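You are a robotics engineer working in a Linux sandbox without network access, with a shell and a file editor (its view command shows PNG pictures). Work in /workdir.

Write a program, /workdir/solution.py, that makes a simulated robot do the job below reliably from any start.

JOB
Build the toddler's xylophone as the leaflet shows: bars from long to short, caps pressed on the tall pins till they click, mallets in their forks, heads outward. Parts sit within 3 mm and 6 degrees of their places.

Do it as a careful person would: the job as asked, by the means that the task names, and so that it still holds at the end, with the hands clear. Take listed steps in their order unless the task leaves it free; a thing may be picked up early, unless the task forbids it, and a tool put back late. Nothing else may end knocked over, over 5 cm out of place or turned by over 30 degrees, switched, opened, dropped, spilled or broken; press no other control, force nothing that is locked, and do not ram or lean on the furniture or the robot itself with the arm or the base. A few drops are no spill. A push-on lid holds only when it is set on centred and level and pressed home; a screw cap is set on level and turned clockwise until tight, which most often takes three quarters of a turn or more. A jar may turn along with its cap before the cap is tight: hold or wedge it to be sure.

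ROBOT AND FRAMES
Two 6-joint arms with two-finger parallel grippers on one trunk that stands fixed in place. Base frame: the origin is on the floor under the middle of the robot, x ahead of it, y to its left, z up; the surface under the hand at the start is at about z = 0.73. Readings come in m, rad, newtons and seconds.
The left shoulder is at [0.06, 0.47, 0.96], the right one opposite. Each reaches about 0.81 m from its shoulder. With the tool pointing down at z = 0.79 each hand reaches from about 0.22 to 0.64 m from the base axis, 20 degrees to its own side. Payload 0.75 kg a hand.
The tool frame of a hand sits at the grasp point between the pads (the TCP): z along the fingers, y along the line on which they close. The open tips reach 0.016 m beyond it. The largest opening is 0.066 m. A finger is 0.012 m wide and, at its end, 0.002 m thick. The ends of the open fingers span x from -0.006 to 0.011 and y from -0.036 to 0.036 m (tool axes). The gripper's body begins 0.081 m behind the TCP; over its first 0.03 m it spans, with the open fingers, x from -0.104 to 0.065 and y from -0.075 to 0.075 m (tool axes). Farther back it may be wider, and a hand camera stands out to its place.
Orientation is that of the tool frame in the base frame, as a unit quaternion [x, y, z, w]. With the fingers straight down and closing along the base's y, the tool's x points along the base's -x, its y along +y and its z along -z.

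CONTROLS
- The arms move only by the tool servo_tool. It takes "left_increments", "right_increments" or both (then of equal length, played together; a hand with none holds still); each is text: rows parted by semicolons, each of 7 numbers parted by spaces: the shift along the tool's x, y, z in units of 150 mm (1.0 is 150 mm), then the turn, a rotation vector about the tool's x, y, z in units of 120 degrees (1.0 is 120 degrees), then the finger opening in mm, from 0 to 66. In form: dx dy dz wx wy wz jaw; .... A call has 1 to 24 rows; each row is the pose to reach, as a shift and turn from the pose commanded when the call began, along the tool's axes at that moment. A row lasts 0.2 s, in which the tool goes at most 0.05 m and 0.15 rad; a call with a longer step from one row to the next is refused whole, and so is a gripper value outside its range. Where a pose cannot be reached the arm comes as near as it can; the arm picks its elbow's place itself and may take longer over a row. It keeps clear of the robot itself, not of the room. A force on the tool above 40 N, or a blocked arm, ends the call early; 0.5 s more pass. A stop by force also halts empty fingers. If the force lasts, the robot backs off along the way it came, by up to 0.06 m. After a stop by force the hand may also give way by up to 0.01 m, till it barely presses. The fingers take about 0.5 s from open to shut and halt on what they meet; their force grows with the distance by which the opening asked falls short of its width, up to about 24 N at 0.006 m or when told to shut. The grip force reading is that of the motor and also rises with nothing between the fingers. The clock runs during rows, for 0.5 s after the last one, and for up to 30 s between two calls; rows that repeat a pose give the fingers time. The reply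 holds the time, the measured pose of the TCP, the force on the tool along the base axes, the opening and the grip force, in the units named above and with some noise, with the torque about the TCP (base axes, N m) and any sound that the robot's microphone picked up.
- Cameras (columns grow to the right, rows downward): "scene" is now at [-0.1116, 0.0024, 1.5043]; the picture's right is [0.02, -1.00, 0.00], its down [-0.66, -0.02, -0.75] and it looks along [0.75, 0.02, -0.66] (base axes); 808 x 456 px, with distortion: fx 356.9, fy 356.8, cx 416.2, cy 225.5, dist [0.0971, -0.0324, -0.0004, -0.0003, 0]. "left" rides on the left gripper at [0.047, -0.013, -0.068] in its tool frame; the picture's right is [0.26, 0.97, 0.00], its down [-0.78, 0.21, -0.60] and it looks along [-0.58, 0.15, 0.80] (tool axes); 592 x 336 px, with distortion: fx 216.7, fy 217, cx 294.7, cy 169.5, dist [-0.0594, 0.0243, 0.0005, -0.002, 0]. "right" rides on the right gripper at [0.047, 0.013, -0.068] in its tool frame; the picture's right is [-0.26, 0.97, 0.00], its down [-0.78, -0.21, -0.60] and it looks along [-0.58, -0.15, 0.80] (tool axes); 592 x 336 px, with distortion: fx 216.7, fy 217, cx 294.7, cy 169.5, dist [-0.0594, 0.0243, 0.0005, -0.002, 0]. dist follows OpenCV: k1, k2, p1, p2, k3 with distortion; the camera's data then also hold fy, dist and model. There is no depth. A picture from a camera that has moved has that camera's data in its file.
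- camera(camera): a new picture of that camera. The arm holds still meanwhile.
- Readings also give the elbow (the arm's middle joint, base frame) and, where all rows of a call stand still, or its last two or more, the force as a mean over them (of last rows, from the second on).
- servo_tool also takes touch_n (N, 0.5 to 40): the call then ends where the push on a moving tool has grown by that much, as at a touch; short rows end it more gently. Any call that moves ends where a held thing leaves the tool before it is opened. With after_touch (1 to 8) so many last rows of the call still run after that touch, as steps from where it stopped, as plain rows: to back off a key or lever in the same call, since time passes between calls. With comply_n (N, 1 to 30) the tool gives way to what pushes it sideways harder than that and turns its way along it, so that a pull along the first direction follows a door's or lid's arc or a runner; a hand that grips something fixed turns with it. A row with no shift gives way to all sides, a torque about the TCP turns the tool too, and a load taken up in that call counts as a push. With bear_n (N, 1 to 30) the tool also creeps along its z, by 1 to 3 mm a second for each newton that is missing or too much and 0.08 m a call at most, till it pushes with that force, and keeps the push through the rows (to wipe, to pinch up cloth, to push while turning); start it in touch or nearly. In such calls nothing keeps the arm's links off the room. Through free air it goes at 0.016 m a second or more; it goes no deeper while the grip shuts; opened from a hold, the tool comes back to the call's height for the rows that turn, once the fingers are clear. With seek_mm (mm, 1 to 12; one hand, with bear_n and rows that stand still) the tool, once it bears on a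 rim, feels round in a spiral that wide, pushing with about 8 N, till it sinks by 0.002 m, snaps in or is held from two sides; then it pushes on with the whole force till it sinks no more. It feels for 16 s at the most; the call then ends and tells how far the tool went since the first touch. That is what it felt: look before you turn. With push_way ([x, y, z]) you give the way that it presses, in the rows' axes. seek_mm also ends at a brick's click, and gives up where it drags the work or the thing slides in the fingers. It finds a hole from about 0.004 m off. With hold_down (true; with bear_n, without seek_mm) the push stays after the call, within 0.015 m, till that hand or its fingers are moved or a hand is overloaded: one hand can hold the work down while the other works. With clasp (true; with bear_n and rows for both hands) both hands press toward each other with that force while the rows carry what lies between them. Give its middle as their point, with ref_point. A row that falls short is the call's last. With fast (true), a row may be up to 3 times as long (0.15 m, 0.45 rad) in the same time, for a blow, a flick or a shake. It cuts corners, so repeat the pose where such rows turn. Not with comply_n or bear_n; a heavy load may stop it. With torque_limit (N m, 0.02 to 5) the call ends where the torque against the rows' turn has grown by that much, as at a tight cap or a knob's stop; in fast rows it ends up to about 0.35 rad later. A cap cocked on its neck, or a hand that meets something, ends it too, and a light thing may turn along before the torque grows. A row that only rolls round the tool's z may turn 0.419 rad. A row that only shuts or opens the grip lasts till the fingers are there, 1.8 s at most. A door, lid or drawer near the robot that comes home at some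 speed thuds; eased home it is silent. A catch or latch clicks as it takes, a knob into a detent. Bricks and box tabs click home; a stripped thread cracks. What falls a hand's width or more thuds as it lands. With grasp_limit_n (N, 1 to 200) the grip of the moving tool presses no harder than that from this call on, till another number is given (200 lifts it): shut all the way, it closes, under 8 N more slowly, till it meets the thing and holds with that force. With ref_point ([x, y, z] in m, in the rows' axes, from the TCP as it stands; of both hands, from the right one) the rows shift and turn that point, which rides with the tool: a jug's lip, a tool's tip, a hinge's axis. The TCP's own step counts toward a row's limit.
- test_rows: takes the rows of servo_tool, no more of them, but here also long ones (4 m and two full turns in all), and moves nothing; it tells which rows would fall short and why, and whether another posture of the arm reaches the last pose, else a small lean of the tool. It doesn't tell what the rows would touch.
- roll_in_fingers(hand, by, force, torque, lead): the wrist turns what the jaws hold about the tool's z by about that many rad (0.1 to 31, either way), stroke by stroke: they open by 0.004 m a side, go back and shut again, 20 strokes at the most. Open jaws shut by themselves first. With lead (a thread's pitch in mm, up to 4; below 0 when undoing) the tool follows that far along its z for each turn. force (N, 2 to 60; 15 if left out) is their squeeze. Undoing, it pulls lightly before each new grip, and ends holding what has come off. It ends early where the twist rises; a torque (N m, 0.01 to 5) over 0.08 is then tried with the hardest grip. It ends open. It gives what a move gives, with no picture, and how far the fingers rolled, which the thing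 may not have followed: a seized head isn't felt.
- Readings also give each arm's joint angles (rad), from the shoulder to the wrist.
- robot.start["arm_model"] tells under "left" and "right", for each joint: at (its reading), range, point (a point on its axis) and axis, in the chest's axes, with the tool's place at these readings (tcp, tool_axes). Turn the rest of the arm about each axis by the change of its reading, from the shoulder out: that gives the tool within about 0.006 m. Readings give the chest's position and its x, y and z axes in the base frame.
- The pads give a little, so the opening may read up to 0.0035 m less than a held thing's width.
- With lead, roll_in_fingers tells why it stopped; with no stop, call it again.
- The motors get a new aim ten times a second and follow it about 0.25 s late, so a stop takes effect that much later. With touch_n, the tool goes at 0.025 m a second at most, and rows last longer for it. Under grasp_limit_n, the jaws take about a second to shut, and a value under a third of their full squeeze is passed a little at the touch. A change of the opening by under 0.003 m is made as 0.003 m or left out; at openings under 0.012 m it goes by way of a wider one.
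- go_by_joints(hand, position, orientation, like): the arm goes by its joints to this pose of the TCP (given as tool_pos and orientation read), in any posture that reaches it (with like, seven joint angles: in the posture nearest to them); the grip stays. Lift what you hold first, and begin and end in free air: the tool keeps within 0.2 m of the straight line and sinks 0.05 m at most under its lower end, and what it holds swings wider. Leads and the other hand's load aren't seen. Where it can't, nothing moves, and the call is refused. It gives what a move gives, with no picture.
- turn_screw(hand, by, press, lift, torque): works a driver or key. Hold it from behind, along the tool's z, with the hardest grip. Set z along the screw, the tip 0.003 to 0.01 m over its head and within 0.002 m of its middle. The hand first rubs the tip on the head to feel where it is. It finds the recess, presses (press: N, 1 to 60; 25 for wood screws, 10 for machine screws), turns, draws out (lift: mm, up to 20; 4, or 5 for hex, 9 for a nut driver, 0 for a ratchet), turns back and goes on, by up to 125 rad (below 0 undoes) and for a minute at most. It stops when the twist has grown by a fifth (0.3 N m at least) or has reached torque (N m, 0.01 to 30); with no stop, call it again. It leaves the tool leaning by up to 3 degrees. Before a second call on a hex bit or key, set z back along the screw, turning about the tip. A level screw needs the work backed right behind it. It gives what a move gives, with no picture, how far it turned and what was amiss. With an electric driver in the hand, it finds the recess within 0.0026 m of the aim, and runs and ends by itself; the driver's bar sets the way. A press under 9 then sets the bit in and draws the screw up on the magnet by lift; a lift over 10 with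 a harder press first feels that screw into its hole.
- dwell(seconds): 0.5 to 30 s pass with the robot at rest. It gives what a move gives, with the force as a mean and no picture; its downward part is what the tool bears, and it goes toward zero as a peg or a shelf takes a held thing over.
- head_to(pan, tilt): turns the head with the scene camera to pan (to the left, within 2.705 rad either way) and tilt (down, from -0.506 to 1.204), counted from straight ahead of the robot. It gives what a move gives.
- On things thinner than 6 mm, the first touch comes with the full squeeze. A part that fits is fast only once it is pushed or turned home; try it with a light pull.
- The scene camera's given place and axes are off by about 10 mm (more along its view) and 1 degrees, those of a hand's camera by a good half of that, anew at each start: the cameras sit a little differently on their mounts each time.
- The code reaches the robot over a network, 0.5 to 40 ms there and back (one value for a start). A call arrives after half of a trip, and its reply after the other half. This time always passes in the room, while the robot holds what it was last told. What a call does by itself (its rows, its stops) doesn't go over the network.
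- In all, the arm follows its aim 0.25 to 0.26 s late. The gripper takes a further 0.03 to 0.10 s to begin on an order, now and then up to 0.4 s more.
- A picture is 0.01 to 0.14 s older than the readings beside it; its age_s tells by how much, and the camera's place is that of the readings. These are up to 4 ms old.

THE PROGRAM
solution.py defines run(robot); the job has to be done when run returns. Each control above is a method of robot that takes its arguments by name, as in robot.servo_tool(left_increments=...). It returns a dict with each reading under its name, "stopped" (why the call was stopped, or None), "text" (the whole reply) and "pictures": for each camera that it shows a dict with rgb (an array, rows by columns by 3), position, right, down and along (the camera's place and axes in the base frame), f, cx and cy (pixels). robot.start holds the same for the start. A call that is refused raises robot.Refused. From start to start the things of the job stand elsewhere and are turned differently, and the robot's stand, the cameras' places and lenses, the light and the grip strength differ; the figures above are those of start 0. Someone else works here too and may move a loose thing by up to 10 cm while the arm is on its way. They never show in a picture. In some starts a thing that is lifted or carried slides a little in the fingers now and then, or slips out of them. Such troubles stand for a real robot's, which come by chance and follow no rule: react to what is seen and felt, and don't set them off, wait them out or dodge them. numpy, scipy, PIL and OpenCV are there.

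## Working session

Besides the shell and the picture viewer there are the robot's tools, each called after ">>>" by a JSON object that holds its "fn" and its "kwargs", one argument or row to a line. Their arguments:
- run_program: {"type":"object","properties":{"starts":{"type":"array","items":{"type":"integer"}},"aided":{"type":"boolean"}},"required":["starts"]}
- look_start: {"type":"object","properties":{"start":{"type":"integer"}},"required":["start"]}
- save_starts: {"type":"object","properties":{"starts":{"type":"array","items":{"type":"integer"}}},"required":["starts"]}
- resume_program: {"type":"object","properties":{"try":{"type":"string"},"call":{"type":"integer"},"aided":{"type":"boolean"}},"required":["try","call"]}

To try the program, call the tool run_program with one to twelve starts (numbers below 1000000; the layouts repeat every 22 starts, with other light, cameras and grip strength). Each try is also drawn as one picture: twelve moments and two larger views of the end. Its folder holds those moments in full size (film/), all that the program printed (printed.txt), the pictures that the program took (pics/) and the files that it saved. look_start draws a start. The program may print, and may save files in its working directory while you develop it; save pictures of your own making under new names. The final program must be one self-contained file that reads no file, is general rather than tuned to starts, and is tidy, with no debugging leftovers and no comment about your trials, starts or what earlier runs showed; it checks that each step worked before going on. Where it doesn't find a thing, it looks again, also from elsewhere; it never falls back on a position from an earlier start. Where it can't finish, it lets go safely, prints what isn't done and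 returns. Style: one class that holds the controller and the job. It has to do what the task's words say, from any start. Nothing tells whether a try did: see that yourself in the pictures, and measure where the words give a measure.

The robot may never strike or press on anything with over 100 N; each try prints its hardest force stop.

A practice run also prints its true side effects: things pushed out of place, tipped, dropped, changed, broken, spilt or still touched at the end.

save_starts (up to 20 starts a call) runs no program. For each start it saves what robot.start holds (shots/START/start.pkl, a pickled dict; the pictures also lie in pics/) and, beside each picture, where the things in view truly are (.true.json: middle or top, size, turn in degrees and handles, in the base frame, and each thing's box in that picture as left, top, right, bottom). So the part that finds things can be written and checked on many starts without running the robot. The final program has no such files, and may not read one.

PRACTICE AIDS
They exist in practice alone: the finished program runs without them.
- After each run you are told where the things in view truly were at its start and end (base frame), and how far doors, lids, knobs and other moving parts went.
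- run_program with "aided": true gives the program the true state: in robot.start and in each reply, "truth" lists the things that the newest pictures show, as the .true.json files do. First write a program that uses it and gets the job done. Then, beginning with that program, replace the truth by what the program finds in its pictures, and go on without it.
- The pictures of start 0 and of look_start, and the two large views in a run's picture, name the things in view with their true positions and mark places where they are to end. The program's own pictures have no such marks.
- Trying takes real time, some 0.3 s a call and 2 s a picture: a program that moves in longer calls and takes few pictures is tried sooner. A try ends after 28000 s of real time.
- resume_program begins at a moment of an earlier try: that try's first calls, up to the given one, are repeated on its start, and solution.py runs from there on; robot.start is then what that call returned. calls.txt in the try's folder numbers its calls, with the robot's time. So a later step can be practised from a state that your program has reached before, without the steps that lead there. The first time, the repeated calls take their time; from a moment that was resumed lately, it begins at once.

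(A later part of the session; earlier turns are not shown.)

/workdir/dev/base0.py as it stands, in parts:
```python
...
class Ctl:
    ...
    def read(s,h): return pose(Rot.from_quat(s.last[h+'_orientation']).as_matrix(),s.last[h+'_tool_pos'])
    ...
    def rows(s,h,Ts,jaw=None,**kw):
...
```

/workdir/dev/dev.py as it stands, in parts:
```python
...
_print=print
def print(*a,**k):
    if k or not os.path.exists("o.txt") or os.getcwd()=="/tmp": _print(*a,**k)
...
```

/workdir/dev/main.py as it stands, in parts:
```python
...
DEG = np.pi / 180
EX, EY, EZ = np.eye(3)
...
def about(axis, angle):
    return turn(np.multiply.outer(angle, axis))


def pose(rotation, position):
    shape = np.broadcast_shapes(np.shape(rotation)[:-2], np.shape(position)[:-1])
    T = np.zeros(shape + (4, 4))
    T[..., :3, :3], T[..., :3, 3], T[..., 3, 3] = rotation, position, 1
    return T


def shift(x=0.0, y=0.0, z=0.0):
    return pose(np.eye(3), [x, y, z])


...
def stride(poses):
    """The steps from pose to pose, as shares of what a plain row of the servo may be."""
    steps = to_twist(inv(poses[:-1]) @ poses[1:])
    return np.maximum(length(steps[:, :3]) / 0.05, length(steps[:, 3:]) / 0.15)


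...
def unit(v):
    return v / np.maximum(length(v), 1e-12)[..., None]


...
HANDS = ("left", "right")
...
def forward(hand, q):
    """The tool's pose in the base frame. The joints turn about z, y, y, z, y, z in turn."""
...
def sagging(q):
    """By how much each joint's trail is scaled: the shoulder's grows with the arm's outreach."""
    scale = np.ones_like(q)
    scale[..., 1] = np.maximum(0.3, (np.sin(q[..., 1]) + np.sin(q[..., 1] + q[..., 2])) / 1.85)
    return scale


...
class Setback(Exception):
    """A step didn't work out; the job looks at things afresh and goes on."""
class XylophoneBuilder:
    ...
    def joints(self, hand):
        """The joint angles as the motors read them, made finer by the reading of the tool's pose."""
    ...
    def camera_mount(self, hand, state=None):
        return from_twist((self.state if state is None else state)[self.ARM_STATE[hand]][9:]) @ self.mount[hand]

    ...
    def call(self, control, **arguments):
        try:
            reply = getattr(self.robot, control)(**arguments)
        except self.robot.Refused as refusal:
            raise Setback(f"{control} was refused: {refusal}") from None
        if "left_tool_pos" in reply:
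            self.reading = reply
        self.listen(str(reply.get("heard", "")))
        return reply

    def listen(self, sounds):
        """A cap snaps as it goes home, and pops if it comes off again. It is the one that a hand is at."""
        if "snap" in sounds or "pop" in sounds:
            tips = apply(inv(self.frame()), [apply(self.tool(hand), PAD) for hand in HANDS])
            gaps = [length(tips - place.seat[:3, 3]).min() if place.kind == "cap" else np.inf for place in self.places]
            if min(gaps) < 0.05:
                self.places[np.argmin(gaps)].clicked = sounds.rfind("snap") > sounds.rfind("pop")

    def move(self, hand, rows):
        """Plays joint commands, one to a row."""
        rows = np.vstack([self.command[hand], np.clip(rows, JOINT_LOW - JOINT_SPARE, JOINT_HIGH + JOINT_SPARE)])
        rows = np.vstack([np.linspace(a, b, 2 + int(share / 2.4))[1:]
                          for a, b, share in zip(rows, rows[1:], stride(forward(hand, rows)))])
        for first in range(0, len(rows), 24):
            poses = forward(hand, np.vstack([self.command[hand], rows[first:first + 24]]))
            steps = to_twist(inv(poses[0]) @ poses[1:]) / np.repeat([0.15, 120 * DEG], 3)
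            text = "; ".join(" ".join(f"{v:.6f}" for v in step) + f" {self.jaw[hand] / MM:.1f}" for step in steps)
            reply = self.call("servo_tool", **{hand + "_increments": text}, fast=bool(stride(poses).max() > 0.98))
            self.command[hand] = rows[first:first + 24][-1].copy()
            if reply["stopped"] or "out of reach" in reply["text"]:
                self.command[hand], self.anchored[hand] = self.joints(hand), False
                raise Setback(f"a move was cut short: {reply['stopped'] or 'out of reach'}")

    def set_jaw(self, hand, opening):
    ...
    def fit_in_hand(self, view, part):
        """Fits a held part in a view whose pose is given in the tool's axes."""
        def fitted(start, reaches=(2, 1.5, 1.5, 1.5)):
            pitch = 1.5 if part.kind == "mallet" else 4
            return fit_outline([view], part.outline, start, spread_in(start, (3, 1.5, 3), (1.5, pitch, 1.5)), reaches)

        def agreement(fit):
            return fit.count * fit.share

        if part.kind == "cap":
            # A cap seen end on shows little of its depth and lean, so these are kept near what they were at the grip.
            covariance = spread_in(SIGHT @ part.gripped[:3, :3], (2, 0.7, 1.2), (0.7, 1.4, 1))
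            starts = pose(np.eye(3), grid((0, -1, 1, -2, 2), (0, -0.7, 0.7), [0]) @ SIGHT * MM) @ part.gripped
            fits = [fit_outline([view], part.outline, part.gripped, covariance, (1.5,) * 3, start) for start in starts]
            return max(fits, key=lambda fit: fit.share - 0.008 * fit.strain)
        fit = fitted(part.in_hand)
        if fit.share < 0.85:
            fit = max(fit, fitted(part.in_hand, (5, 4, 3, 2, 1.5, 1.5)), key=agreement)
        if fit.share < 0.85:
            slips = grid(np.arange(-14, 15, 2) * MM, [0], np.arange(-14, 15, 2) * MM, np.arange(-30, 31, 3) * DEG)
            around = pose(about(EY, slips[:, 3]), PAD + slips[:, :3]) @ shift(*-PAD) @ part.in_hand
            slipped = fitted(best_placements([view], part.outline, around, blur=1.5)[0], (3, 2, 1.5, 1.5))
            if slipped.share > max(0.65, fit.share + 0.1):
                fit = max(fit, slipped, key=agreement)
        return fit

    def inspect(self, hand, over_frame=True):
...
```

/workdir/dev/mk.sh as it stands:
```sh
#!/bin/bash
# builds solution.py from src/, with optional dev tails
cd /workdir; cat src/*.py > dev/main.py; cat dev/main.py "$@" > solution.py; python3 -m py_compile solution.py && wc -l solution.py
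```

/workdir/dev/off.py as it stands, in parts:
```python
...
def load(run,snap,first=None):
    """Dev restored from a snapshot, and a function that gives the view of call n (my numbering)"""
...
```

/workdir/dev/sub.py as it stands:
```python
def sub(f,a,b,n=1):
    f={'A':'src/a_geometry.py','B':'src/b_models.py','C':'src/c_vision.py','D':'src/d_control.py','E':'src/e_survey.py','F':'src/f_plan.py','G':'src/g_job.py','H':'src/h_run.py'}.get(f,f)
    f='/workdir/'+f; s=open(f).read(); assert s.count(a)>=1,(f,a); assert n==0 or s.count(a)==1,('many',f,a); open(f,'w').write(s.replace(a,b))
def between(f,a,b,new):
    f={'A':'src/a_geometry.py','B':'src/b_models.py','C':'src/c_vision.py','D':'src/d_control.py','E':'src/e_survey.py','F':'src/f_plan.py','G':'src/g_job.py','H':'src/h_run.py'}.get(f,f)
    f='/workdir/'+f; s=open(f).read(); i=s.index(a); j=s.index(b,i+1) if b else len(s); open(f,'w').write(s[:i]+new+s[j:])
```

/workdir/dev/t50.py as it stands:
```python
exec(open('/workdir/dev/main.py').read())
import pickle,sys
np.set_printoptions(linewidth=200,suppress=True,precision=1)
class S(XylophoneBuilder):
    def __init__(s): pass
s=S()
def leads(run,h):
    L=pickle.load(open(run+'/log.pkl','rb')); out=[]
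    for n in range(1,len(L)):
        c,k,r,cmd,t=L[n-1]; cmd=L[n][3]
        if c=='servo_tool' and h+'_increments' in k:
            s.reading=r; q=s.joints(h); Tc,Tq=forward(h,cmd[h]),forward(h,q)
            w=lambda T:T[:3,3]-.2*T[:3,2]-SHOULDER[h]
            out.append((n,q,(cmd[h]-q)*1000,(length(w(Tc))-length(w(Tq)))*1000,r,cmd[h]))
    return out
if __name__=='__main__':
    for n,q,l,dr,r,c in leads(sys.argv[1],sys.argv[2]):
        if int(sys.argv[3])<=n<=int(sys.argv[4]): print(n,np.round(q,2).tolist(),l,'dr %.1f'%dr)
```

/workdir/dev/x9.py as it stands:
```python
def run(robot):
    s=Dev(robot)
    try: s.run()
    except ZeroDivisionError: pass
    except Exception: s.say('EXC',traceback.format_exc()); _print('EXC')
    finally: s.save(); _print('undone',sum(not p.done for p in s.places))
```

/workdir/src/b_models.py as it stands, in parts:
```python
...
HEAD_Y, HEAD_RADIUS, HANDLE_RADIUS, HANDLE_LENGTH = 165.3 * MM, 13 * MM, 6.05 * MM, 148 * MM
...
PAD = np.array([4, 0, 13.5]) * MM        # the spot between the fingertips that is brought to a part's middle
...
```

```bash
cd /workdir; cat > dev/t51.py <<'E'
exec(open('/workdir/dev/t50.py').read().split("if __name__")[0])
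import glob
# offset of the command from the reading, less the usual mean trail, as wrist shift (mm) and turn (mrad), averaged over 40 calls
for run in sys.argv[1:]:
  for h in HANDS:
    R=leads(run,h); E=[]
    for n,q,l,dr,r,c in R:
        if r['stopped']: continue
        e=q+np.array([0,-20,-13,0,0,0])*1e-3*sagging(q); Tc,Tq=forward(h,c),forward(h,e)
        E.append(np.r_[n,(Tc-Tq)[:3,3]*1000,Rotation.from_matrix(Tc[:3,:3]@Tq[:3,:3].T).as_rotvec()*1000])
    E=np.array(E); print(run,h)
    for k in range(0,len(E)-15,25): print('   ',int(E[k,0]),np.median(E[k:k+25,1:],0))
E
python3 dev/t51.py runs/033_start98 runs/033_start95; grep -n go_by runs/033_start98/calls.txt
```

```text
runs/033_start98 left
    4 [-1.9  0.6 -3.3  1.8  1.6 -4. ]
    78 [-3.3  0.4 -6.9  8.8  7.6 -3.9]
    109 [-2.6  1.1 -8.3  7.8  6.6 -5.2]
    141 [-2.  -0.1 -6.1  7.1  4.4 -4.2]
    269 [ 2.6  1.  -4.  10.   0.2 -1.7]
    441 [ 3.5 -0.4 -4.5  7.9  0.1 -2.8]
    474 [ 1.9 -0.8 -9.7 11.9  7.5 -2.1]
    505 [ 2.3 -0.9 -9.3 10.7  6.5 -0.4]
    534 [ -0.7  -2.2 -12.1  11.8  15.   -9.3]
    564 [ 3.6 -2.2 -4.8  4.3 -0.1 -3.5]
    619 [ 2.7 -0.  -6.2 12.   3.8 -3. ]
    683 [ 1.7 -0.5 -6.8 10.4  5.2 -1.7]
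    749 [ 2.3 -1.1 -6.9  7.2  8.6 -5. ]
runs/033_start98 right
    2 [-0.8 -1.2 -4.1 -2.2  2.5 -3.4]
    57 [-1.7 -2.4 -2.4 -2.6  5.6 -4.8]
    196 [ 0.7 -3.  -5.4 -3.5  4.7 -6.1]
    228 [ 0.7 -4.7 -6.9 -8.5  7.4 -6.7]
    279 [-0.8 -4.7 -6.6 -7.8  9.2 -5.1]
    311 [-0.5 -4.7 -7.9 -8.9 10.  -9. ]
    362 [ 1.3 -3.3 -4.9 -6.2  4.  -4.8]
    399 [ 0.6 -4.  -6.4 -3.5  6.4 -5.7]
    431 [-1.4 -3.8 -7.9 -9.5 11.5 -4.8]
    596 [-0.4 -3.1 -7.7 -6.2  8.4 -7.4]
    668 [-1.9 -3.8 -8.6 -3.5 11.7 -3. ]
    731 [-1.6 -3.1 -5.1 -5.2  8.  -4.6]
runs/033_start95 left
    4 [-2.6  0.3 -3.6  7.5  1.7 -5. ]
    79 [-3.8 -0.9 -6.6  6.2  8.2 -6.6]
    113 [-4.4 -0.7 -8.8 11.7  8.9 -7.4]
    205 [-4.6 -0.9 -5.6  3.   6.7 -4.3]
    279 [-2.8  2.2 -4.4  5.   6.7 -4.5]
    392 [-5.2 -0.8 -8.1  7.5  8.6 -5.7]
    446 [-5.2 -0.5 -7.1  9.  12.3 -3.6]
    501 [-5.  -0.8 -7.1  6.8 11.8 -3.8]
runs/033_start95 right
    2 [-1.2 -1.  -2.5  0.4  0.3 -3. ]
    57 [ 0.5 -3.2 -3.8 -3.5  4.5 -6.2]
    172 [ 0.1 -4.1 -4.5 -6.5  5.5 -5.2]
    225 [-0.  -4.6 -7.4 -9.3  9.3 -5.7]
    260 [-1.9 -3.9 -4.6 -9.5  7.2 -6.3]
    334 [ 0.5 -3.7 -4.6 -4.   6.1 -4.8]
    366 [-1.5 -4.  -5.4 -6.7 11.9 -4.4]
    427 [ -1.2  -5.8  -9.8 -12.7  11.4  -6.8]
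    485 [-1.8 -3.6 -6.4 -6.5 13.1 -4.1]
    547 [-1.8 -3.8 -4.6 -2.6  3.8 -4.3]
1:1 0.9 s go_by_joints
3:3 5.6 s go_by_joints
173:173 299.5 s go_by_joints
```

```bash
cd /workdir; python3 - <<'E'
import pickle,numpy as np
np.set_printoptions(linewidth=200,suppress=True,precision=1)
def show(run,a,b):
    L=pickle.load(open('/workdir/runs/'+run+'/log.pkl','rb')); print(run)
    for n in range(a,b):
        c,k,r,cmd,t=L[n-1]
        if 'left_tool_pos' in r: print(n,c,[x for x in k if 'incre' in x] or k.get('hand',''),np.array(r['left_tool_pos'])*1000,np.array(r['right_tool_pos'])*1000,(r.get('stopped') or '')[:50])
show('033_start98',1,8); show('033_start98',169,178); show('033_start94',473,482); show('033_start103',291,300)
E
python3 dev/t51.py runs/033_start94 runs/033_start103
```

```text
033_start98
1 go_by_joints right [ 337.   105.  1005.9] [ 447.2 -342.2  978.3] 
2 servo_tool ['right_increments'] [ 337.   105.  1005.9] [ 361.7 -349.1  999. ] 
3 go_by_joints left [ 337.1  104.9 1002.5] [ 361.6 -349.1  999. ] 
4 servo_tool ['left_increments'] [502.3  79.5 939. ] [ 361.3 -349.1  998.7] 
6 servo_tool ['left_increments'] [530.7  69.7 859.4] [ 361.2 -349.1  998.7] 
033_start98
170 servo_tool ['right_increments'] [348.8 360.6 994.4] [ 374.7 -265.8  751.3] 
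171 servo_tool ['right_increments'] [349.3 360.1 994.6] [ 373.2 -264.4  750.8] stopped in row 1 (right hand): the force on the to
172 servo_tool ['right_increments'] [349.2 360.2 994.5] [ 373.6 -263.5  782.8] 
173 go_by_joints right [349.1 360.2 994.4] [ 373.2 -264.5  781.6] 
174 servo_tool ['right_increments'] [349.  360.4 994.2] [ 351.2 -211.3  808.4] 
176 servo_tool ['right_increments'] [349.  360.4 994.1] [ 348.6 -212.   835.8] 
177 servo_tool ['right_increments'] [348.9 360.5 994.1] [ 334.2 -246.3  834.9] 
033_start94
473 servo_tool ['left_increments'] [538.3 390.5 757.9] [ 362.  -345.7 1000.2] 
474 servo_tool ['left_increments'] [536.7 390.1 785.6] [ 361.9 -345.8 1000.2] 
475 servo_tool ['left_increments'] [576.  115.7 839.2] [ 362.1 -345.6 1000.3] stopped in row 9 (left hand): the held thing left 
476 servo_tool ['left_increments'] [576.4 115.8 839.5] [ 361.6 -346.6 1000.1] 
477 servo_tool ['left_increments'] [575.3 114.7 881.5] [ 361.7 -346.5 1000.1] 
478 go_by_joints left [575.1 115.1 881.5] [ 361.7 -346.5 1000.1] 
479 servo_tool ['left_increments'] [497.8  70.2 935.7] [ 361.7 -346.5 1000.2] 
481 servo_tool ['left_increments'] [584.5 210.7 816.4] [ 361.8 -346.4 1000.3] 
033_start103
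291 servo_tool ['right_increments'] [349.7 355.5 992.2] [ 520.7 -444.7  758.6] 
292 servo_tool ['right_increments'] [349.7 355.5 992.2] [ 521.  -445.6  786.6] 
293 servo_tool ['right_increments'] [349.7 355.5 992.2] [ 561.9 -267.1  824. ] stopped in row 14 (right hand): the held thing lef
294 servo_tool ['right_increments'] [349.7 355.5 992.2] [ 562.3 -266.9  824.2] 
295 servo_tool ['right_increments'] [349.7 355.5 992.3] [ 562.7 -265.   867.3] 
296 go_by_joints right [349.7 355.5 992.3] [ 563.2 -264.1  867.8] 
297 servo_tool ['right_increments'] [349.7 355.5 992.3] [498.6 -86.4 934.5] 
299 servo_tool ['right_increments'] [349.7 355.5 992.3] [ 550.9 -321.8  812.7] 
runs/033_start94 left
    4 [-2.3 -0.  -3.6  4.   3.2 -5.3]
    77 [-3.1 -0.6 -7.   5.2  8.3 -4.5]
    111 [-3.5  0.  -7.5  7.2  6.7 -4.9]
    197 [-2.3  1.7 -4.2  5.   7.4 -5. ]
    310 [-3.9  0.1 -8.5  8.   9.3 -4.5]
    367 [-4.7  0.7 -7.4  6.5  9.9 -4.3]
    424 [-4.1  0.2 -6.9  3.7  8.8 -3.4]
    485 [-1.7 -1.  -4.8  4.6  5.3 -2.7]
runs/033_start94 right
    2 [-0.5 -2.8 -3.1 -4.2  2.9 -4.1]
    134 [ 0.6 -4.3 -6.3 -4.1  6.  -5.6]
    169 [  0.3  -4.9  -8.6 -10.8  11.2  -4.8]
    217 [ -0.7  -4.6  -9.  -10.5  11.6  -6.6]
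    251 [-0.7 -4.4 -7.8 -7.6 11.4 -3. ]
    338 [-0.4 -4.  -6.7 -5.4 13.7 -3.6]
    397 [-0.1 -3.7 -4.9 -6.7 10.5 -5. ]
    452 [-0.7 -1.9 -1.2 -2.2 -1.4 -3.5]
    520 [-0.9 -3.9 -3.8 -9.9 -0.  -1.7]
    549 [-1.9 -2.1 -1.  -1.7 -2.1  0.4]
runs/033_start103 left
    4 [-2.2  0.4 -3.8  1.5  0.5 -4.5]
    77 [-4.3  0.7 -8.5  8.1 11.5 -1.4]
    112 [-3.3 -0.3 -6.4  3.7  7.4 -1.1]
    162 [-3.2  0.1 -8.2 11.4  6.9 -4.3]
    192 [-2.5 -0.7 -3.8  3.3  4.8 -3.1]
    353 [-1.9 -1.3 -4.4  4.1  5.2 -2.4]
    417 [-3.1 -1.5 -8.8  6.7 12.  -3.2]
    506 [-2.5 -1.1 -5.2  2.3  3.9 -4.4]
    571 [-4.2 -1.5 -9.7  6.8 14.6 -3.4]
    633 [-1.5 -3.  -4.   0.9  1.7 -5.6]
    712 [-2.2 -0.5 -4.8 -0.7  7.5 -3.3]
runs/033_start103 right
    2 [-0.4 -2.7 -2.9 -3.5  0.6 -2.9]
    141 [ 0.6 -2.  -3.5 -0.2  2.4 -3.6]
    213 [ 0.9 -3.6 -6.  -7.4  3.7 -5.1]
    263 [-1.  -4.  -8.  -8.4 11.  -3.7]
    297 [-1.1 -4.5 -7.1 -7.8  9.4 -4.4]
    330 [ -1.1  -4.4  -8.6 -10.4  10.4  -4.9]
    380 [-1.  -3.6 -5.3 -8.8 13.6 -3. ]
    444 [-0.5 -3.4 -8.7 -6.3  9.6 -5.3]
    474 [-0.4 -3.8 -8.4 -6.6 11.5 -7.2]
    530 [ -1.3  -4.2  -9.  -10.5  12.7  -4.7]
    608 [-0.9 -0.8 -5.2  1.1  7.6 -5.7]
    663 [ 0.1 -4.  -5.1 -7.2  7.5 -2.8]
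    753 [-2.8 -2.5 -5.2 -4.   9.6 -1.8]
```

```bash
cd /workdir; python3 - <<'E'
import sys; sys.path.insert(0,'/workdir/dev')
from sub import *
sub('D','''        self.listen(str(reply.get("heard", "")))
        return reply
''','''        self.listen(str(reply.get("heard", "")))
        if reply.get("stopped") or "out of reach" in reply["text"]:
            # A stop leaves both arms commanded to where they are.
            for hand in HANDS:
                self.command[hand], self.anchored[hand] = self.joints(hand), False
            raise Setback(f"a move was cut short: {reply.get('stopped') or 'out of reach'}")
        return reply
''')
sub('D','''            reply = self.call("servo_tool", **{hand + "_increments": text}, fast=bool(stride(poses).max() > 0.98))
            self.command[hand] = rows[first:first + 24][-1].copy()
            if reply["stopped"] or "out of reach" in reply["text"]:
                self.command[hand], self.anchored[hand] = self.joints(hand), False
                raise Setback(f"a move was cut short: {reply['stopped'] or 'out of reach'}")
''','''            self.call("servo_tool", **{hand + "_increments": text}, fast=bool(stride(poses).max() > 0.98))
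            self.command[hand] = rows[first:first + 24][-1].copy()
''')
E
python3 - <<'E'
import pickle
L=pickle.load(open('/workdir/runs/033_start104/log.pkl','rb'))
for n in (76,88): print({k:(v if k!='text' else v[:300]) for k,v in L[n-1][2].items()})
# does a camera reply ever carry a stop?
import glob
for d in glob.glob('/workdir/runs/033*')+glob.glob('/workdir/runs/026*'):
    for l in pickle.load(open(d+'/log.pkl','rb')):
        if l[0]=='camera' and (l[2].get('stopped') or 'out of reach' in l[2]['text']): print(d,l[2]['text'])
E
awk '$1>=205 && $1<=275' runs/033_start99/o.txt | cut -c1-200
```

```text
{'stopped': None, 'text': 'taken', 'taken': ''}
{'stopped': None, 'text': 'taken', 'taken': ''}
206 362   check teal bar [ 587.6 -218.6    5.4   -0.     0.1    1.8] d [ 1.8  0.  -0.1] 1.00 147
209 367   check teal bar [ 587.9 -218.7    5.6   -0.1   -0.     1.9] d [ 0.3 -0.2  0.2] 1.00 125
211 369   gripped w 22.8 short -1.5 [-1.6  0.   0.7]
212 371 route teal bar right final cost 1.29 [525.1  -4.7  49.1] az -0 tilt 30 xz 0.50 lee 0.05
214 373   held d [ 0.3  0.  -0. ] [ 0.8  1.3 -0. ] 0.96 89
214 373   frame 214 0.76 247 [508.1  17.2  -0.2] corr [-0.2  0.1  0.3] sd [0.  0.1 0.1]
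221 388   held d [-0.1  0.  -0.1] [0.2 0.3 0.3] 0.95 87
221 388   frame 221 0.76 212 [508.1  17.3  -0.2] corr [-0.  -0.3  0.3] sd [0.  0.1 0.1]
221 388   lined [ 0.3 -0.1 24.6  0.3 -0.3 24.6] 0.1
225 393   held d [ 0.6  0.1 -0.7] [-0.4  4.2  0.4] 0.93 83
225 393   frame 225 0.70 157 [508.1  17.4  -0.3] corr [-0. -0. -0.] sd [0.  0.1 0.1]
225 393   lined [ 1.4  1.2 19.2  1.6  1.8 13.4] 0.0
225 393 SETBACK the teal bar doesn't go over its pins
226 395 route teal bar right rest [280.  -60.   -3.5   0.    0.  135. ] cost 2.95 [290.8 -71.2   6.8] az 134 tilt 24 xz 0.41 lee 0.49
229 403   held d [-0.  -0.2  0.5] [ 1.6 -0.6  0.5] 0.94 85
234 411 route teal bar right final cost 2.13 [297.4 -66.9   6.8] az 135 tilt 35 xz 0.57 lee 0.43
236 413   check teal bar [286.  -56.6  -4.3  -0.4   0.1 134.7] d [-0.  -1.  -0.8] 0.99 148
241 422   check teal bar [285.7 -56.2  -4.1   0.2   0.4 134.7] d [-0.3  0.4  0.2] 0.92 117
243 425   gripped w 22.8 short 0.5 [-0.7 -0.  -1.2]
244 427 route teal bar right final cost 1.65 [524.1  -4.7  50.3] az -0 tilt 35 xz 0.57 lee 0.10
247 434   held d [-0.2  0.  -0.5] [0.3 1.  0.2] 0.98 96
247 434   frame 247 0.75 248 [508.1  17.3  -0.2] corr [ 0.  -0.   0.3] sd [0.  0.1 0.1]
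250 439   held d [-0.   0.  -0.1] [-0.1  0.1 -0. ] 0.97 94
250 439   frame 250 0.74 222 [508.1  17.3  -0.2] corr [ 0.  -0.1  0.1] sd [0.  0.1 0.1]
250 439   lined [ 0.2  0.4 25.4  0.2  0.1 25.3] 0.2
254 444   held d [ 0.7  0.1 -0.8] [0.5 4.8 0.4] 0.97 93
254 444   frame 254 0.74 176 [508.1  17.3  -0.2] corr [ 0.1 -0.  -0.1] sd [0.1 0.1 0.1]
254 444   lined [ 1.1  1.  19.1  1.4  1.4 12.5] 0.0
254 444 SETBACK the teal bar doesn't go over its pins
255 446 route teal bar right final cost 3.62 [525.5  -4.5  50.6] az -2 tilt 29 xz 0.49 lee 0.02
257 448   held d [-0. -0. -0.] [0.3 0.1 0.2] 0.94 90
257 448   frame 257 0.78 247 [508.2  17.3  -0.2] corr [-0.1 -0.1  0.2] sd [0.  0.1 0.1]
264 462   held d [ 0.  -0.  -0.2] [-0.1  0.8 -0.1] 0.97 92
264 462   frame 264 0.75 227 [508.2  17.3  -0.3] corr [-0.1 -0.   0.3] sd [0.  0.1 0.1]
264 462   lined [ 0.5  0.3 30.5  0.5  0.4 28.9] 1.3
266 466   held d [0.1 0.  0.1] [ 0.1 -0.2  0. ] 0.97 92
266 466   frame 266 0.60 121 [508.2  17.3  -0.2] corr [ 0.1 -0.  -0.3] sd [0.1 0.1 0.1]
266 466   lined [ 0.7  0.3  7.6  0.7 -0.2  7.3] 0.0
271 470   frame 271 0.77 223 [508.2  17.3  -0.3] corr [-0.  -0.  -0.1] sd [0.  0.1 0.1]
271 470   verify teal bar [1.  0.8 0.6 1.  1.2 0.3] 0.94 104
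271 470 DONE the teal bar
271 470 route blue bar left rest [280.   60.   -3.5   0.   -0.  120. ] cost 1.57 [582.1 363.9  18.3] az -3 tilt 20 xz 0.34 lee 0.14
274 476   check blue bar [586.9 363.8   4.3  -0.   -0.1 176.8] d [ 1.5  0.  -1.1] 1.00 128
```

```bash
cd /workdir; awk '$1>=515' runs/033_start96/o.txt | cut -c1-200 | head -75; awk '$1>=700 && $1<=745' runs/033_start103/o.txt | cut -c1-200
```

```text
516 841   held d [0.1 0.1 0.1] [-0.  -0.2  0.1] 0.95 63
516 841   frame 516 0.54 55 [516.8 -28.    0.6] corr [-0.1 -0.7  0.8] sd [0.2 0.1 0.5]
516 841   lined [-0.1 -1.2 18.  -0.4 -1.2 18.8] 0.5
518 844   held d [ 0.1 -0.1  0.2] [ 0.  -0.2  0. ] 0.95 63
518 844   frame 518 0.58 60 [516.7 -28.2   0.6] corr [ 0.3  0.3 -0.3] sd [0.1 0.1 0.5]
518 844   lined [ 0.2  0.9 17.1  0.8  0.9 17.2] 0.4
520 846   held d [ 0.   0.  -0.1] [ 0.  -0.3  0. ] 0.94 62
524 857   frame 524 0.94 422 [516.9 -28.1   0.6] corr [-0.2 -0.1 -0.2] sd [0.1 0.1 0.1]
524 857 SETBACK the frame isn't where it was
524 857 route mallet left final cost 0.28 [438.7 143.7  35.7] az -75 tilt 38 xz 0.61 lee 0.19
527 866   held d [-0.  -0.1 -0.2] [-0.  -1.2  0.2] 0.89 59
527 866   frame 527 0.63 44 [516.9 -28.1   0.6] corr [-0.1  0.1 -0.3] sd [0.3 0.1 0.5]
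533 878   held d [0. 0. 0.] [-0.2  1.3  0. ] 0.86 57
533 878   frame 533 0.64 49 [516.7 -28.1   0.6] corr [ 0.2  0.1 -0.3] sd [0.1 0.1 0.5]
533 878   lined [-0.5 -0.2 20.2  0.1 -0.2 18.4] 1.1
535 880   held d [-0.1 -0.   0.2] [ 0.   0.1 -0. ] 1.00 66
535 880   frame 535 0.74 39 [516.7 -28.1   0.6] corr [ 0.1 -0.1  0.5] sd [0.2 0.1 0.5]
535 880   lined [-0.6  0.   5.8 -0.5  0.   3.3] 1.4
538 884   frame 538 0.69 59 [517.  -28.1   0.6] corr [-0.2 -0.5  1.3] sd [0.2 0.1 0.7]
538 884   verify mallet [0.2 0.6 1.1 0.1 0.6 0.9] 1.00 94
538 884 DONE the left mallet
538 884 route mallet right final cost 2.42 [ 673.8 -200.6   20.6] az 58 tilt 43 xz 0.61 lee 0.10
541 895   check mallet [ 677.7 -191.5   20.1   -0.1   -0.1  -89.4] d [0.6 0.4 4. ] 0.96 114
545 901   check mallet [ 678.2 -191.    19.4    0.4    0.4  -89.3] d [ 0.5  0.5 -0.7] 0.92 103
548 906   gripped w 23.6 short -1.1 [-1.7 -0.   0.2]
549 907 route mallet right final cost 0.01 [ 442.6 -204.1   34.1] az 87 tilt 35 xz 0.57 lee 0.42
551 910   held d [-1.8 -0.   2.8] [ 0.7 -1.7 -1.6] 0.89 71
551 910   frame 551 0.92 48 [517.1 -28.5   0.6] corr [-0.   0.4 -0.5] sd [0.3 0.1 0.6]
556 919   held d [ 0.3 -0.   0.5] [ 1.3 -0.6 -1.9] 0.49 40
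556 919 SETBACK the mallet can't be made out in the fingers
557 921 route mallet right final cost 0.50 [ 440.6 -204.8   36.2] az 64 tilt 42 xz 0.64 lee 0.21
559 923   held d [0.4 0.  0.5] [ 1.   0.1 -1.2] 0.55 44
559 923   frame 559 0.76 113 [517.3 -28.4   0.6] corr [ 0.1  0.2 -0.9] sd [0.1 0.1 0.4]
562 928   held d [-0.2  0.1  0.2] [ 0.4  0.2 -0.5] 0.53 42
562 928   frame 562 0.84 107 [517.5 -28.4   0.7] corr [-0.   0.2 -1.1] sd [0.1 0.1 0.4]
562 928   lined [-0.9  0.1 16.7  0.1  0.1 16.6] 0.6
566 933   held d [ 0.  -0.2 -0.3] [ 0.3  0.1 -0.3] 0.45 36
566 933 SETBACK the mallet can't be made out in the fingers
567 935 route mallet right final cost 0.68 [ 445.3 -205.2   38. ] az 107 tilt 38 xz 0.47 lee 0.51
569 937   held d [ 0.1 -0.  -0.4] [-0.6 -0.1  0.7] 0.53 42
569 937   frame 569 0.93 28 [517.4 -28.5   0.7] corr [ 0.   0.1 -0.3] sd [0.4 0.1 0.8]
571 940   held d [ 0.2 -0.2 -0.3] [-1.1 -0.2  1.3] 0.32 25
571 940 SETBACK the mallet can't be made out in the fingers
572 941 route mallet right rest [ 500.  -340.    13.    68.1  163.3   18.8] cost 1.04 [ 493.8 -331.8   21.1] az -43 tilt 34 xz 0.52 lee 0.50
578 958 route mallet right final cost 0.03 [ 540.5 -380.7   17.2] az 135 tilt 28 xz 0.46 lee 0.22
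580 962   check mallet [ 499.  -344.2   16.8  -60.1 -167.6  -20.4] d [-0.5 -4.4  3.8] 0.92 113
585 971   check mallet [ 499.2 -344.    16.7  -59.9 -168.   -20.3] d [ 0.2  0.2 -0.1] 0.90 147
587 975   gripped w 10.3 short -2.0 [ 0.1 -0.   2.5]
588 977 route mallet right final cost 0.02 [ 443.8 -138.3   34.4] az -77 tilt 26 xz 0.42 lee 0.24
590 982   held d [-0.6  0.5  3.2] [-0.1 -1.5  0.2] 0.79 84
590 982   frame 590 0.79 142 [517.4 -28.3   0.6] corr [ 0.1 -0.4 -0.6] sd [0.2 0.1 0.2]
592 984   held d [ 0.2 -0.   0.3] [ 0.  -0.3 -0.1] 0.73 77
592 984   frame 592 0.71 132 [517.5 -28.1   0.6] corr [ 0.1 -0.3 -0.8] sd [0.2 0.1 0.2]
592 984   lined [-0.4 -0.1 18.2  0.2 -0.1 17.3] 0.7
594 987   held d [-0.  -0.   0.4] [ 0.1 -1.5 -0.1] 0.87 89
594 987   frame 594 0.68 111 [517.6 -28.1   0.6] corr [-0.1 -0.3 -0.6] sd [0.2 0.1 0.2]
594 987   lined [-1.4 -2.   4.6 -0.5 -2.   2.1] 1.5
597 991   held d [ 0.1  0.  -0.4] [-0.1  1.7  0.1] 0.74 78
597 991   frame 597 0.71 141 [517.5 -28.1   0.6] corr [ 0.1  0.  -0.7] sd [0.2 0.1 0.2]
601 998   held d [-0.   0.1  0.1] [-0.  -0.3  0. ] 0.78 80
601 998   frame 601 0.74 136 [517.6 -28.    0.5] corr [-0.1 -0.2 -0.8] sd [0.2 0.1 0.2]
601 998   lined [-0.8 -0.5 19.5 -0.3 -0.5 18.7] 0.5
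603 1001   held d [-0.1 -0.1  0.9] [ 0.1 -1.6 -0.1] 0.83 86
603 1001   frame 603 0.61 97 [517.5 -28.1   0.5] corr [ 0.1 -0.1 -0.4] sd [0.2 0.1 0.2]
603 1001   lined [-1.  -1.1  2.9 -0.1 -1.   0.4] 1.5
606 1004   frame 606 0.73 125 [517.4 -28.1   0.5] corr [ 0.2  0.2 -0.4] sd [0.1 0.1 0.3]
606 1004   verify mallet [0.3 0.9 2.1 0.1 0.8 1.2] 0.91 120
606 1004 DONE the right mallet
606 1004 REVIEW
609 1010   frame 609 0.92 562 [517.4 -28.2   0.6] corr [ 0.1  0.2 -0.6] sd [0.1 0.1 0.1]
609 1010   verify red bar [0.3 1.2 0.5 0.3 1.2 0.9] 0.97 142
609 1010   verify orange bar [0.1 0.1 0.3 0.1 0.1 1.1] 1.00 126
609 1010   verify yellow bar [0.4 0.1 0.3 0.4 0.3 0.7] 0.99 133
609 1010   verify green bar [0.5 0.6 0.5 0.5 0.5 0.5] 0.93 102
609 1010   verify cap [0.1 0.3 0.1] 1.00 58
702 1181   gripped w 23.5 short -0.5 [1.6 0.  1.1]
703 1183 route mallet left final cost 0.08 [444.9 190.7  34.3] az -78 tilt 42 xz 0.67 lee 0.35
705 1185   held d [ 0.7 -0.2  0.2] [ 0.5 -3.8  0.6] 0.94 79
705 1185   frame 705 0.82 68 [521.8  18.7   0.2] corr [-0.1 -0.1 -0.1] sd [0.2 0.1 0.4]
709 1192   held d [ 0.1 -0.  -0. ] [ 0.  -0.9  0.2] 0.93 80
709 1192   frame 709 0.73 69 [521.8  18.8   0.2] corr [-0.  -0.2  0.1] sd [0.1 0.1 0.4]
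709 1192   lined [-0.  -1.  17.2  0.  -1.  18.7] 0.9
713 1200   held d [-0.5  0.1 -0.9] [ 0.8 -0.1 -0.7] 0.45 38
713 1200 SETBACK the mallet can't be made out in the fingers
714 1201 route mallet left final cost 0.89 [444.1 192.1  32.8] az -68 tilt 50 xz 0.74 lee 0.21
716 1203   held d [-0.4  0.1 -1. ] [ 0.2 -0.  -0.2] 0.41 35
716 1203 SETBACK the mallet can't be made out in the fingers
717 1205 route mallet left final cost 1.07 [445.6 192.1  33.6] az -90 tilt 46 xz 0.68 lee 0.54
719 1207   held d [-0.4  0.  -0.8] [ 0.1 -0.6  0.1] 0.45 39
719 1207 SETBACK the mallet can't be made out in the fingers
720 1208 route mallet left rest [500.  340.   13.  -65.8 156.5 -34.9] cost 1.12 [494.6 334.1  17.5] az 33 tilt 44 xz 0.57 lee 0.46
728 1227 route mallet left final cost 0.03 [542.  378.5  17.9] az -135 tilt 23 xz 0.39 lee 0.27
730 1231   check mallet [511.3 327.9  13.1 -63.7 158.  -35.4] d [  9.7 -10.1   0.1] 0.87 74
734 1238   check mallet [511.4 328.2  13.5 -64.4 158.4 -35.9] d [0.2 0.3 0.4] 0.94 154
736 1242   gripped w 10.7 short -2.3 [0.5 0.  2.9]
737 1243 route mallet left final cost 0.04 [446.4 128.4  34.7] az 74 tilt 21 xz 0.34 lee 0.26
739 1248   held d [-0.2 -0.6  0.9] [ 0.1 -0.3 -0.2] 0.89 91
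739 1248   frame 739 0.74 133 [521.6  18.6   0.2] corr [ 0.2  0.4 -1. ] sd [0.2 0.1 0.2]
741 1251   held d [ 0.1  0.1 -0.1] [-0.  0.  0.] 0.92 95
741 1251   frame 741 0.64 114 [521.5  18.7   0.2] corr [ 0.4  0.1 -0.9] sd [0.2 0.1 0.2]
741 1251   lined [ 0.8 -0.4 17.8  0.7 -0.4 17.7] 0.1
743 1254   held d [ 0.  -0.   0.1] [ 0.  0. -0.] 0.88 90
743 1254   frame 743 0.58 77 [521.4  18.6   0.2] corr [ 0.3  0.3 -1. ] sd [0.2 0.1 0.2]
743 1254   lined [-0.3  0.9 -0.4 -0.3  0.9  0.7] 0.6
```

```bash
cd /workdir; python3 -c "
import cv2,numpy as np
f=['033_start96/d/551_held','033_start96/d/556_held','033_start96/d/571_held','033_start103/d/709_held','033_start103/d/713_held','033_start103/d/719_held']
ims=[cv2.resize(cv2.imread('runs/%s.jpg'%n),None,fx=.6,fy=.6) for n in f]
cv2.imwrite('v/a.png',np.hstack([np.vstack(ims[:3]),np.vstack(ims[3:])]))"
```

```text
(no output)
```

View /workdir/v/a.png

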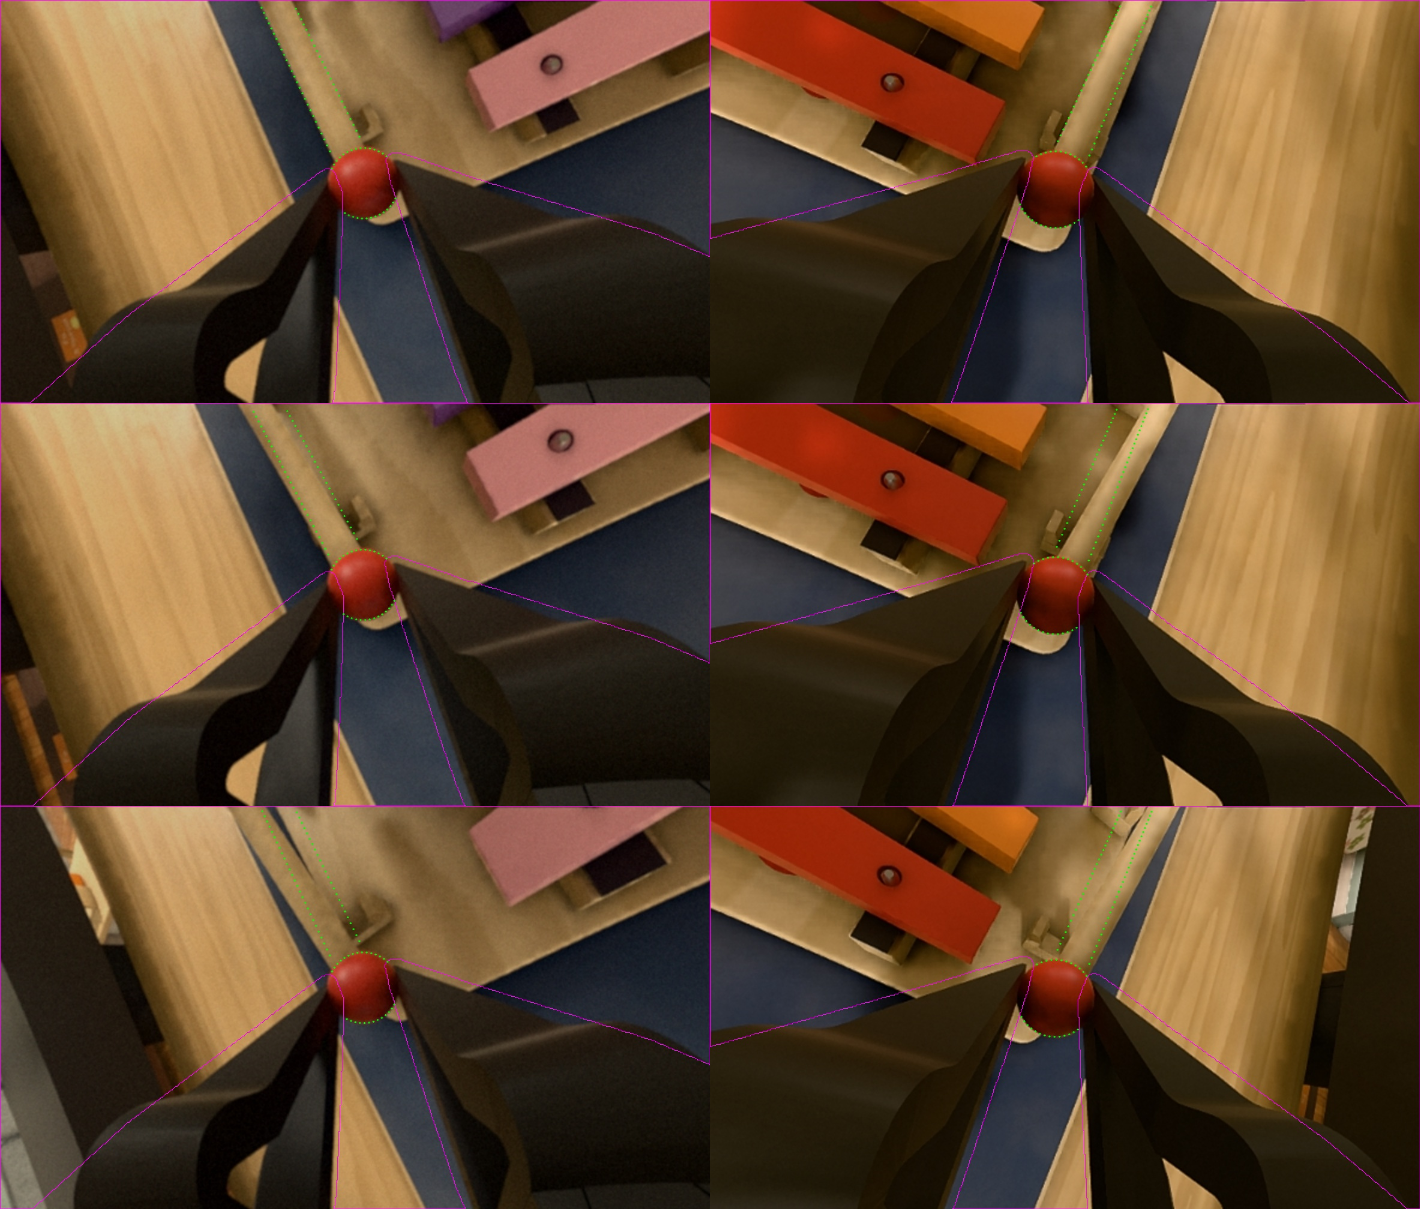

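```bash
cd /workdir; python3 - <<'E'
import sys; sys.path.insert(0,'/workdir/dev')
from sub import *
sub('G','''            around = pose(about(EY, slips[:, 3]), PAD + slips[:, :3]) @ shift(*-PAD) @ part.in_hand
''','''            around = pose(about(EY, slips[:, 3]), PAD + slips[:, :3]) @ shift(*-PAD) @ part.in_hand
            if part.width == 2 * HEAD_RADIUS:
                # Held by its round head, a mallet can also swing sideways.
                swings = about(unit(np.cross(EX, part.in_hand[1, :3])), np.arange(-15, 16) * DEG)
                around = np.concatenate([around, part.in_hand @ pose(swings, np.zeros(3))])
''')
E
dev/mk.sh dev/dev.py dev/x9.py; cat > dev/t52.py <<'E'
exec(open('/workdir/dev/off.py').read())
ims=[]
for run,snap,n in (('033_start96','setback_557',556),('033_start96','setback_567',566),('033_start96','setback_572',571),('033_start103','setback_714',713),('033_start103','setback_717',716),('033_start103','setback_720',719)):
    s,view=load('runs/'+run,'runs/%s/s/%s.pkl'%(run,snap)); v=view(n); part=s.held[v.hand]
    own=SimpleNamespace(**{**vars(v),'T':s.camera_mount(v.hand)}); f=s.fit_in_hand(own,part)
    _print(run,n,'%.2f %d'%(f.share,f.count),(f.T-part.in_hand)[:3,3]*1000,np.degrees(Rotation.from_matrix(f.T[:3,:3]@part.in_hand[:3,:3].T).as_rotvec()))
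E
python3 dev/t52.py
```

```text
2257 solution.py
033_start96 556 0.49 40 [ 0.3 -0.   0.5] [ 1.3 -0.6 -1.9]
033_start96 566 0.45 36 [ 0.  -0.2 -0.3] [ 0.3  0.1 -0.3]
033_start96 571 0.32 25 [ 0.2 -0.2 -0.3] [-1.1 -0.2  1.3]
033_start103 713 0.96 87 [-0.4  0.1 -1. ] [-4.2  0.7  3.6]
033_start103 716 0.41 35 [-0.4  0.1 -1. ] [ 0.2 -0.  -0.2]
033_start103 719 0.45 39 [-0.4  0.  -0.8] [ 0.1 -0.6  0.1]
```

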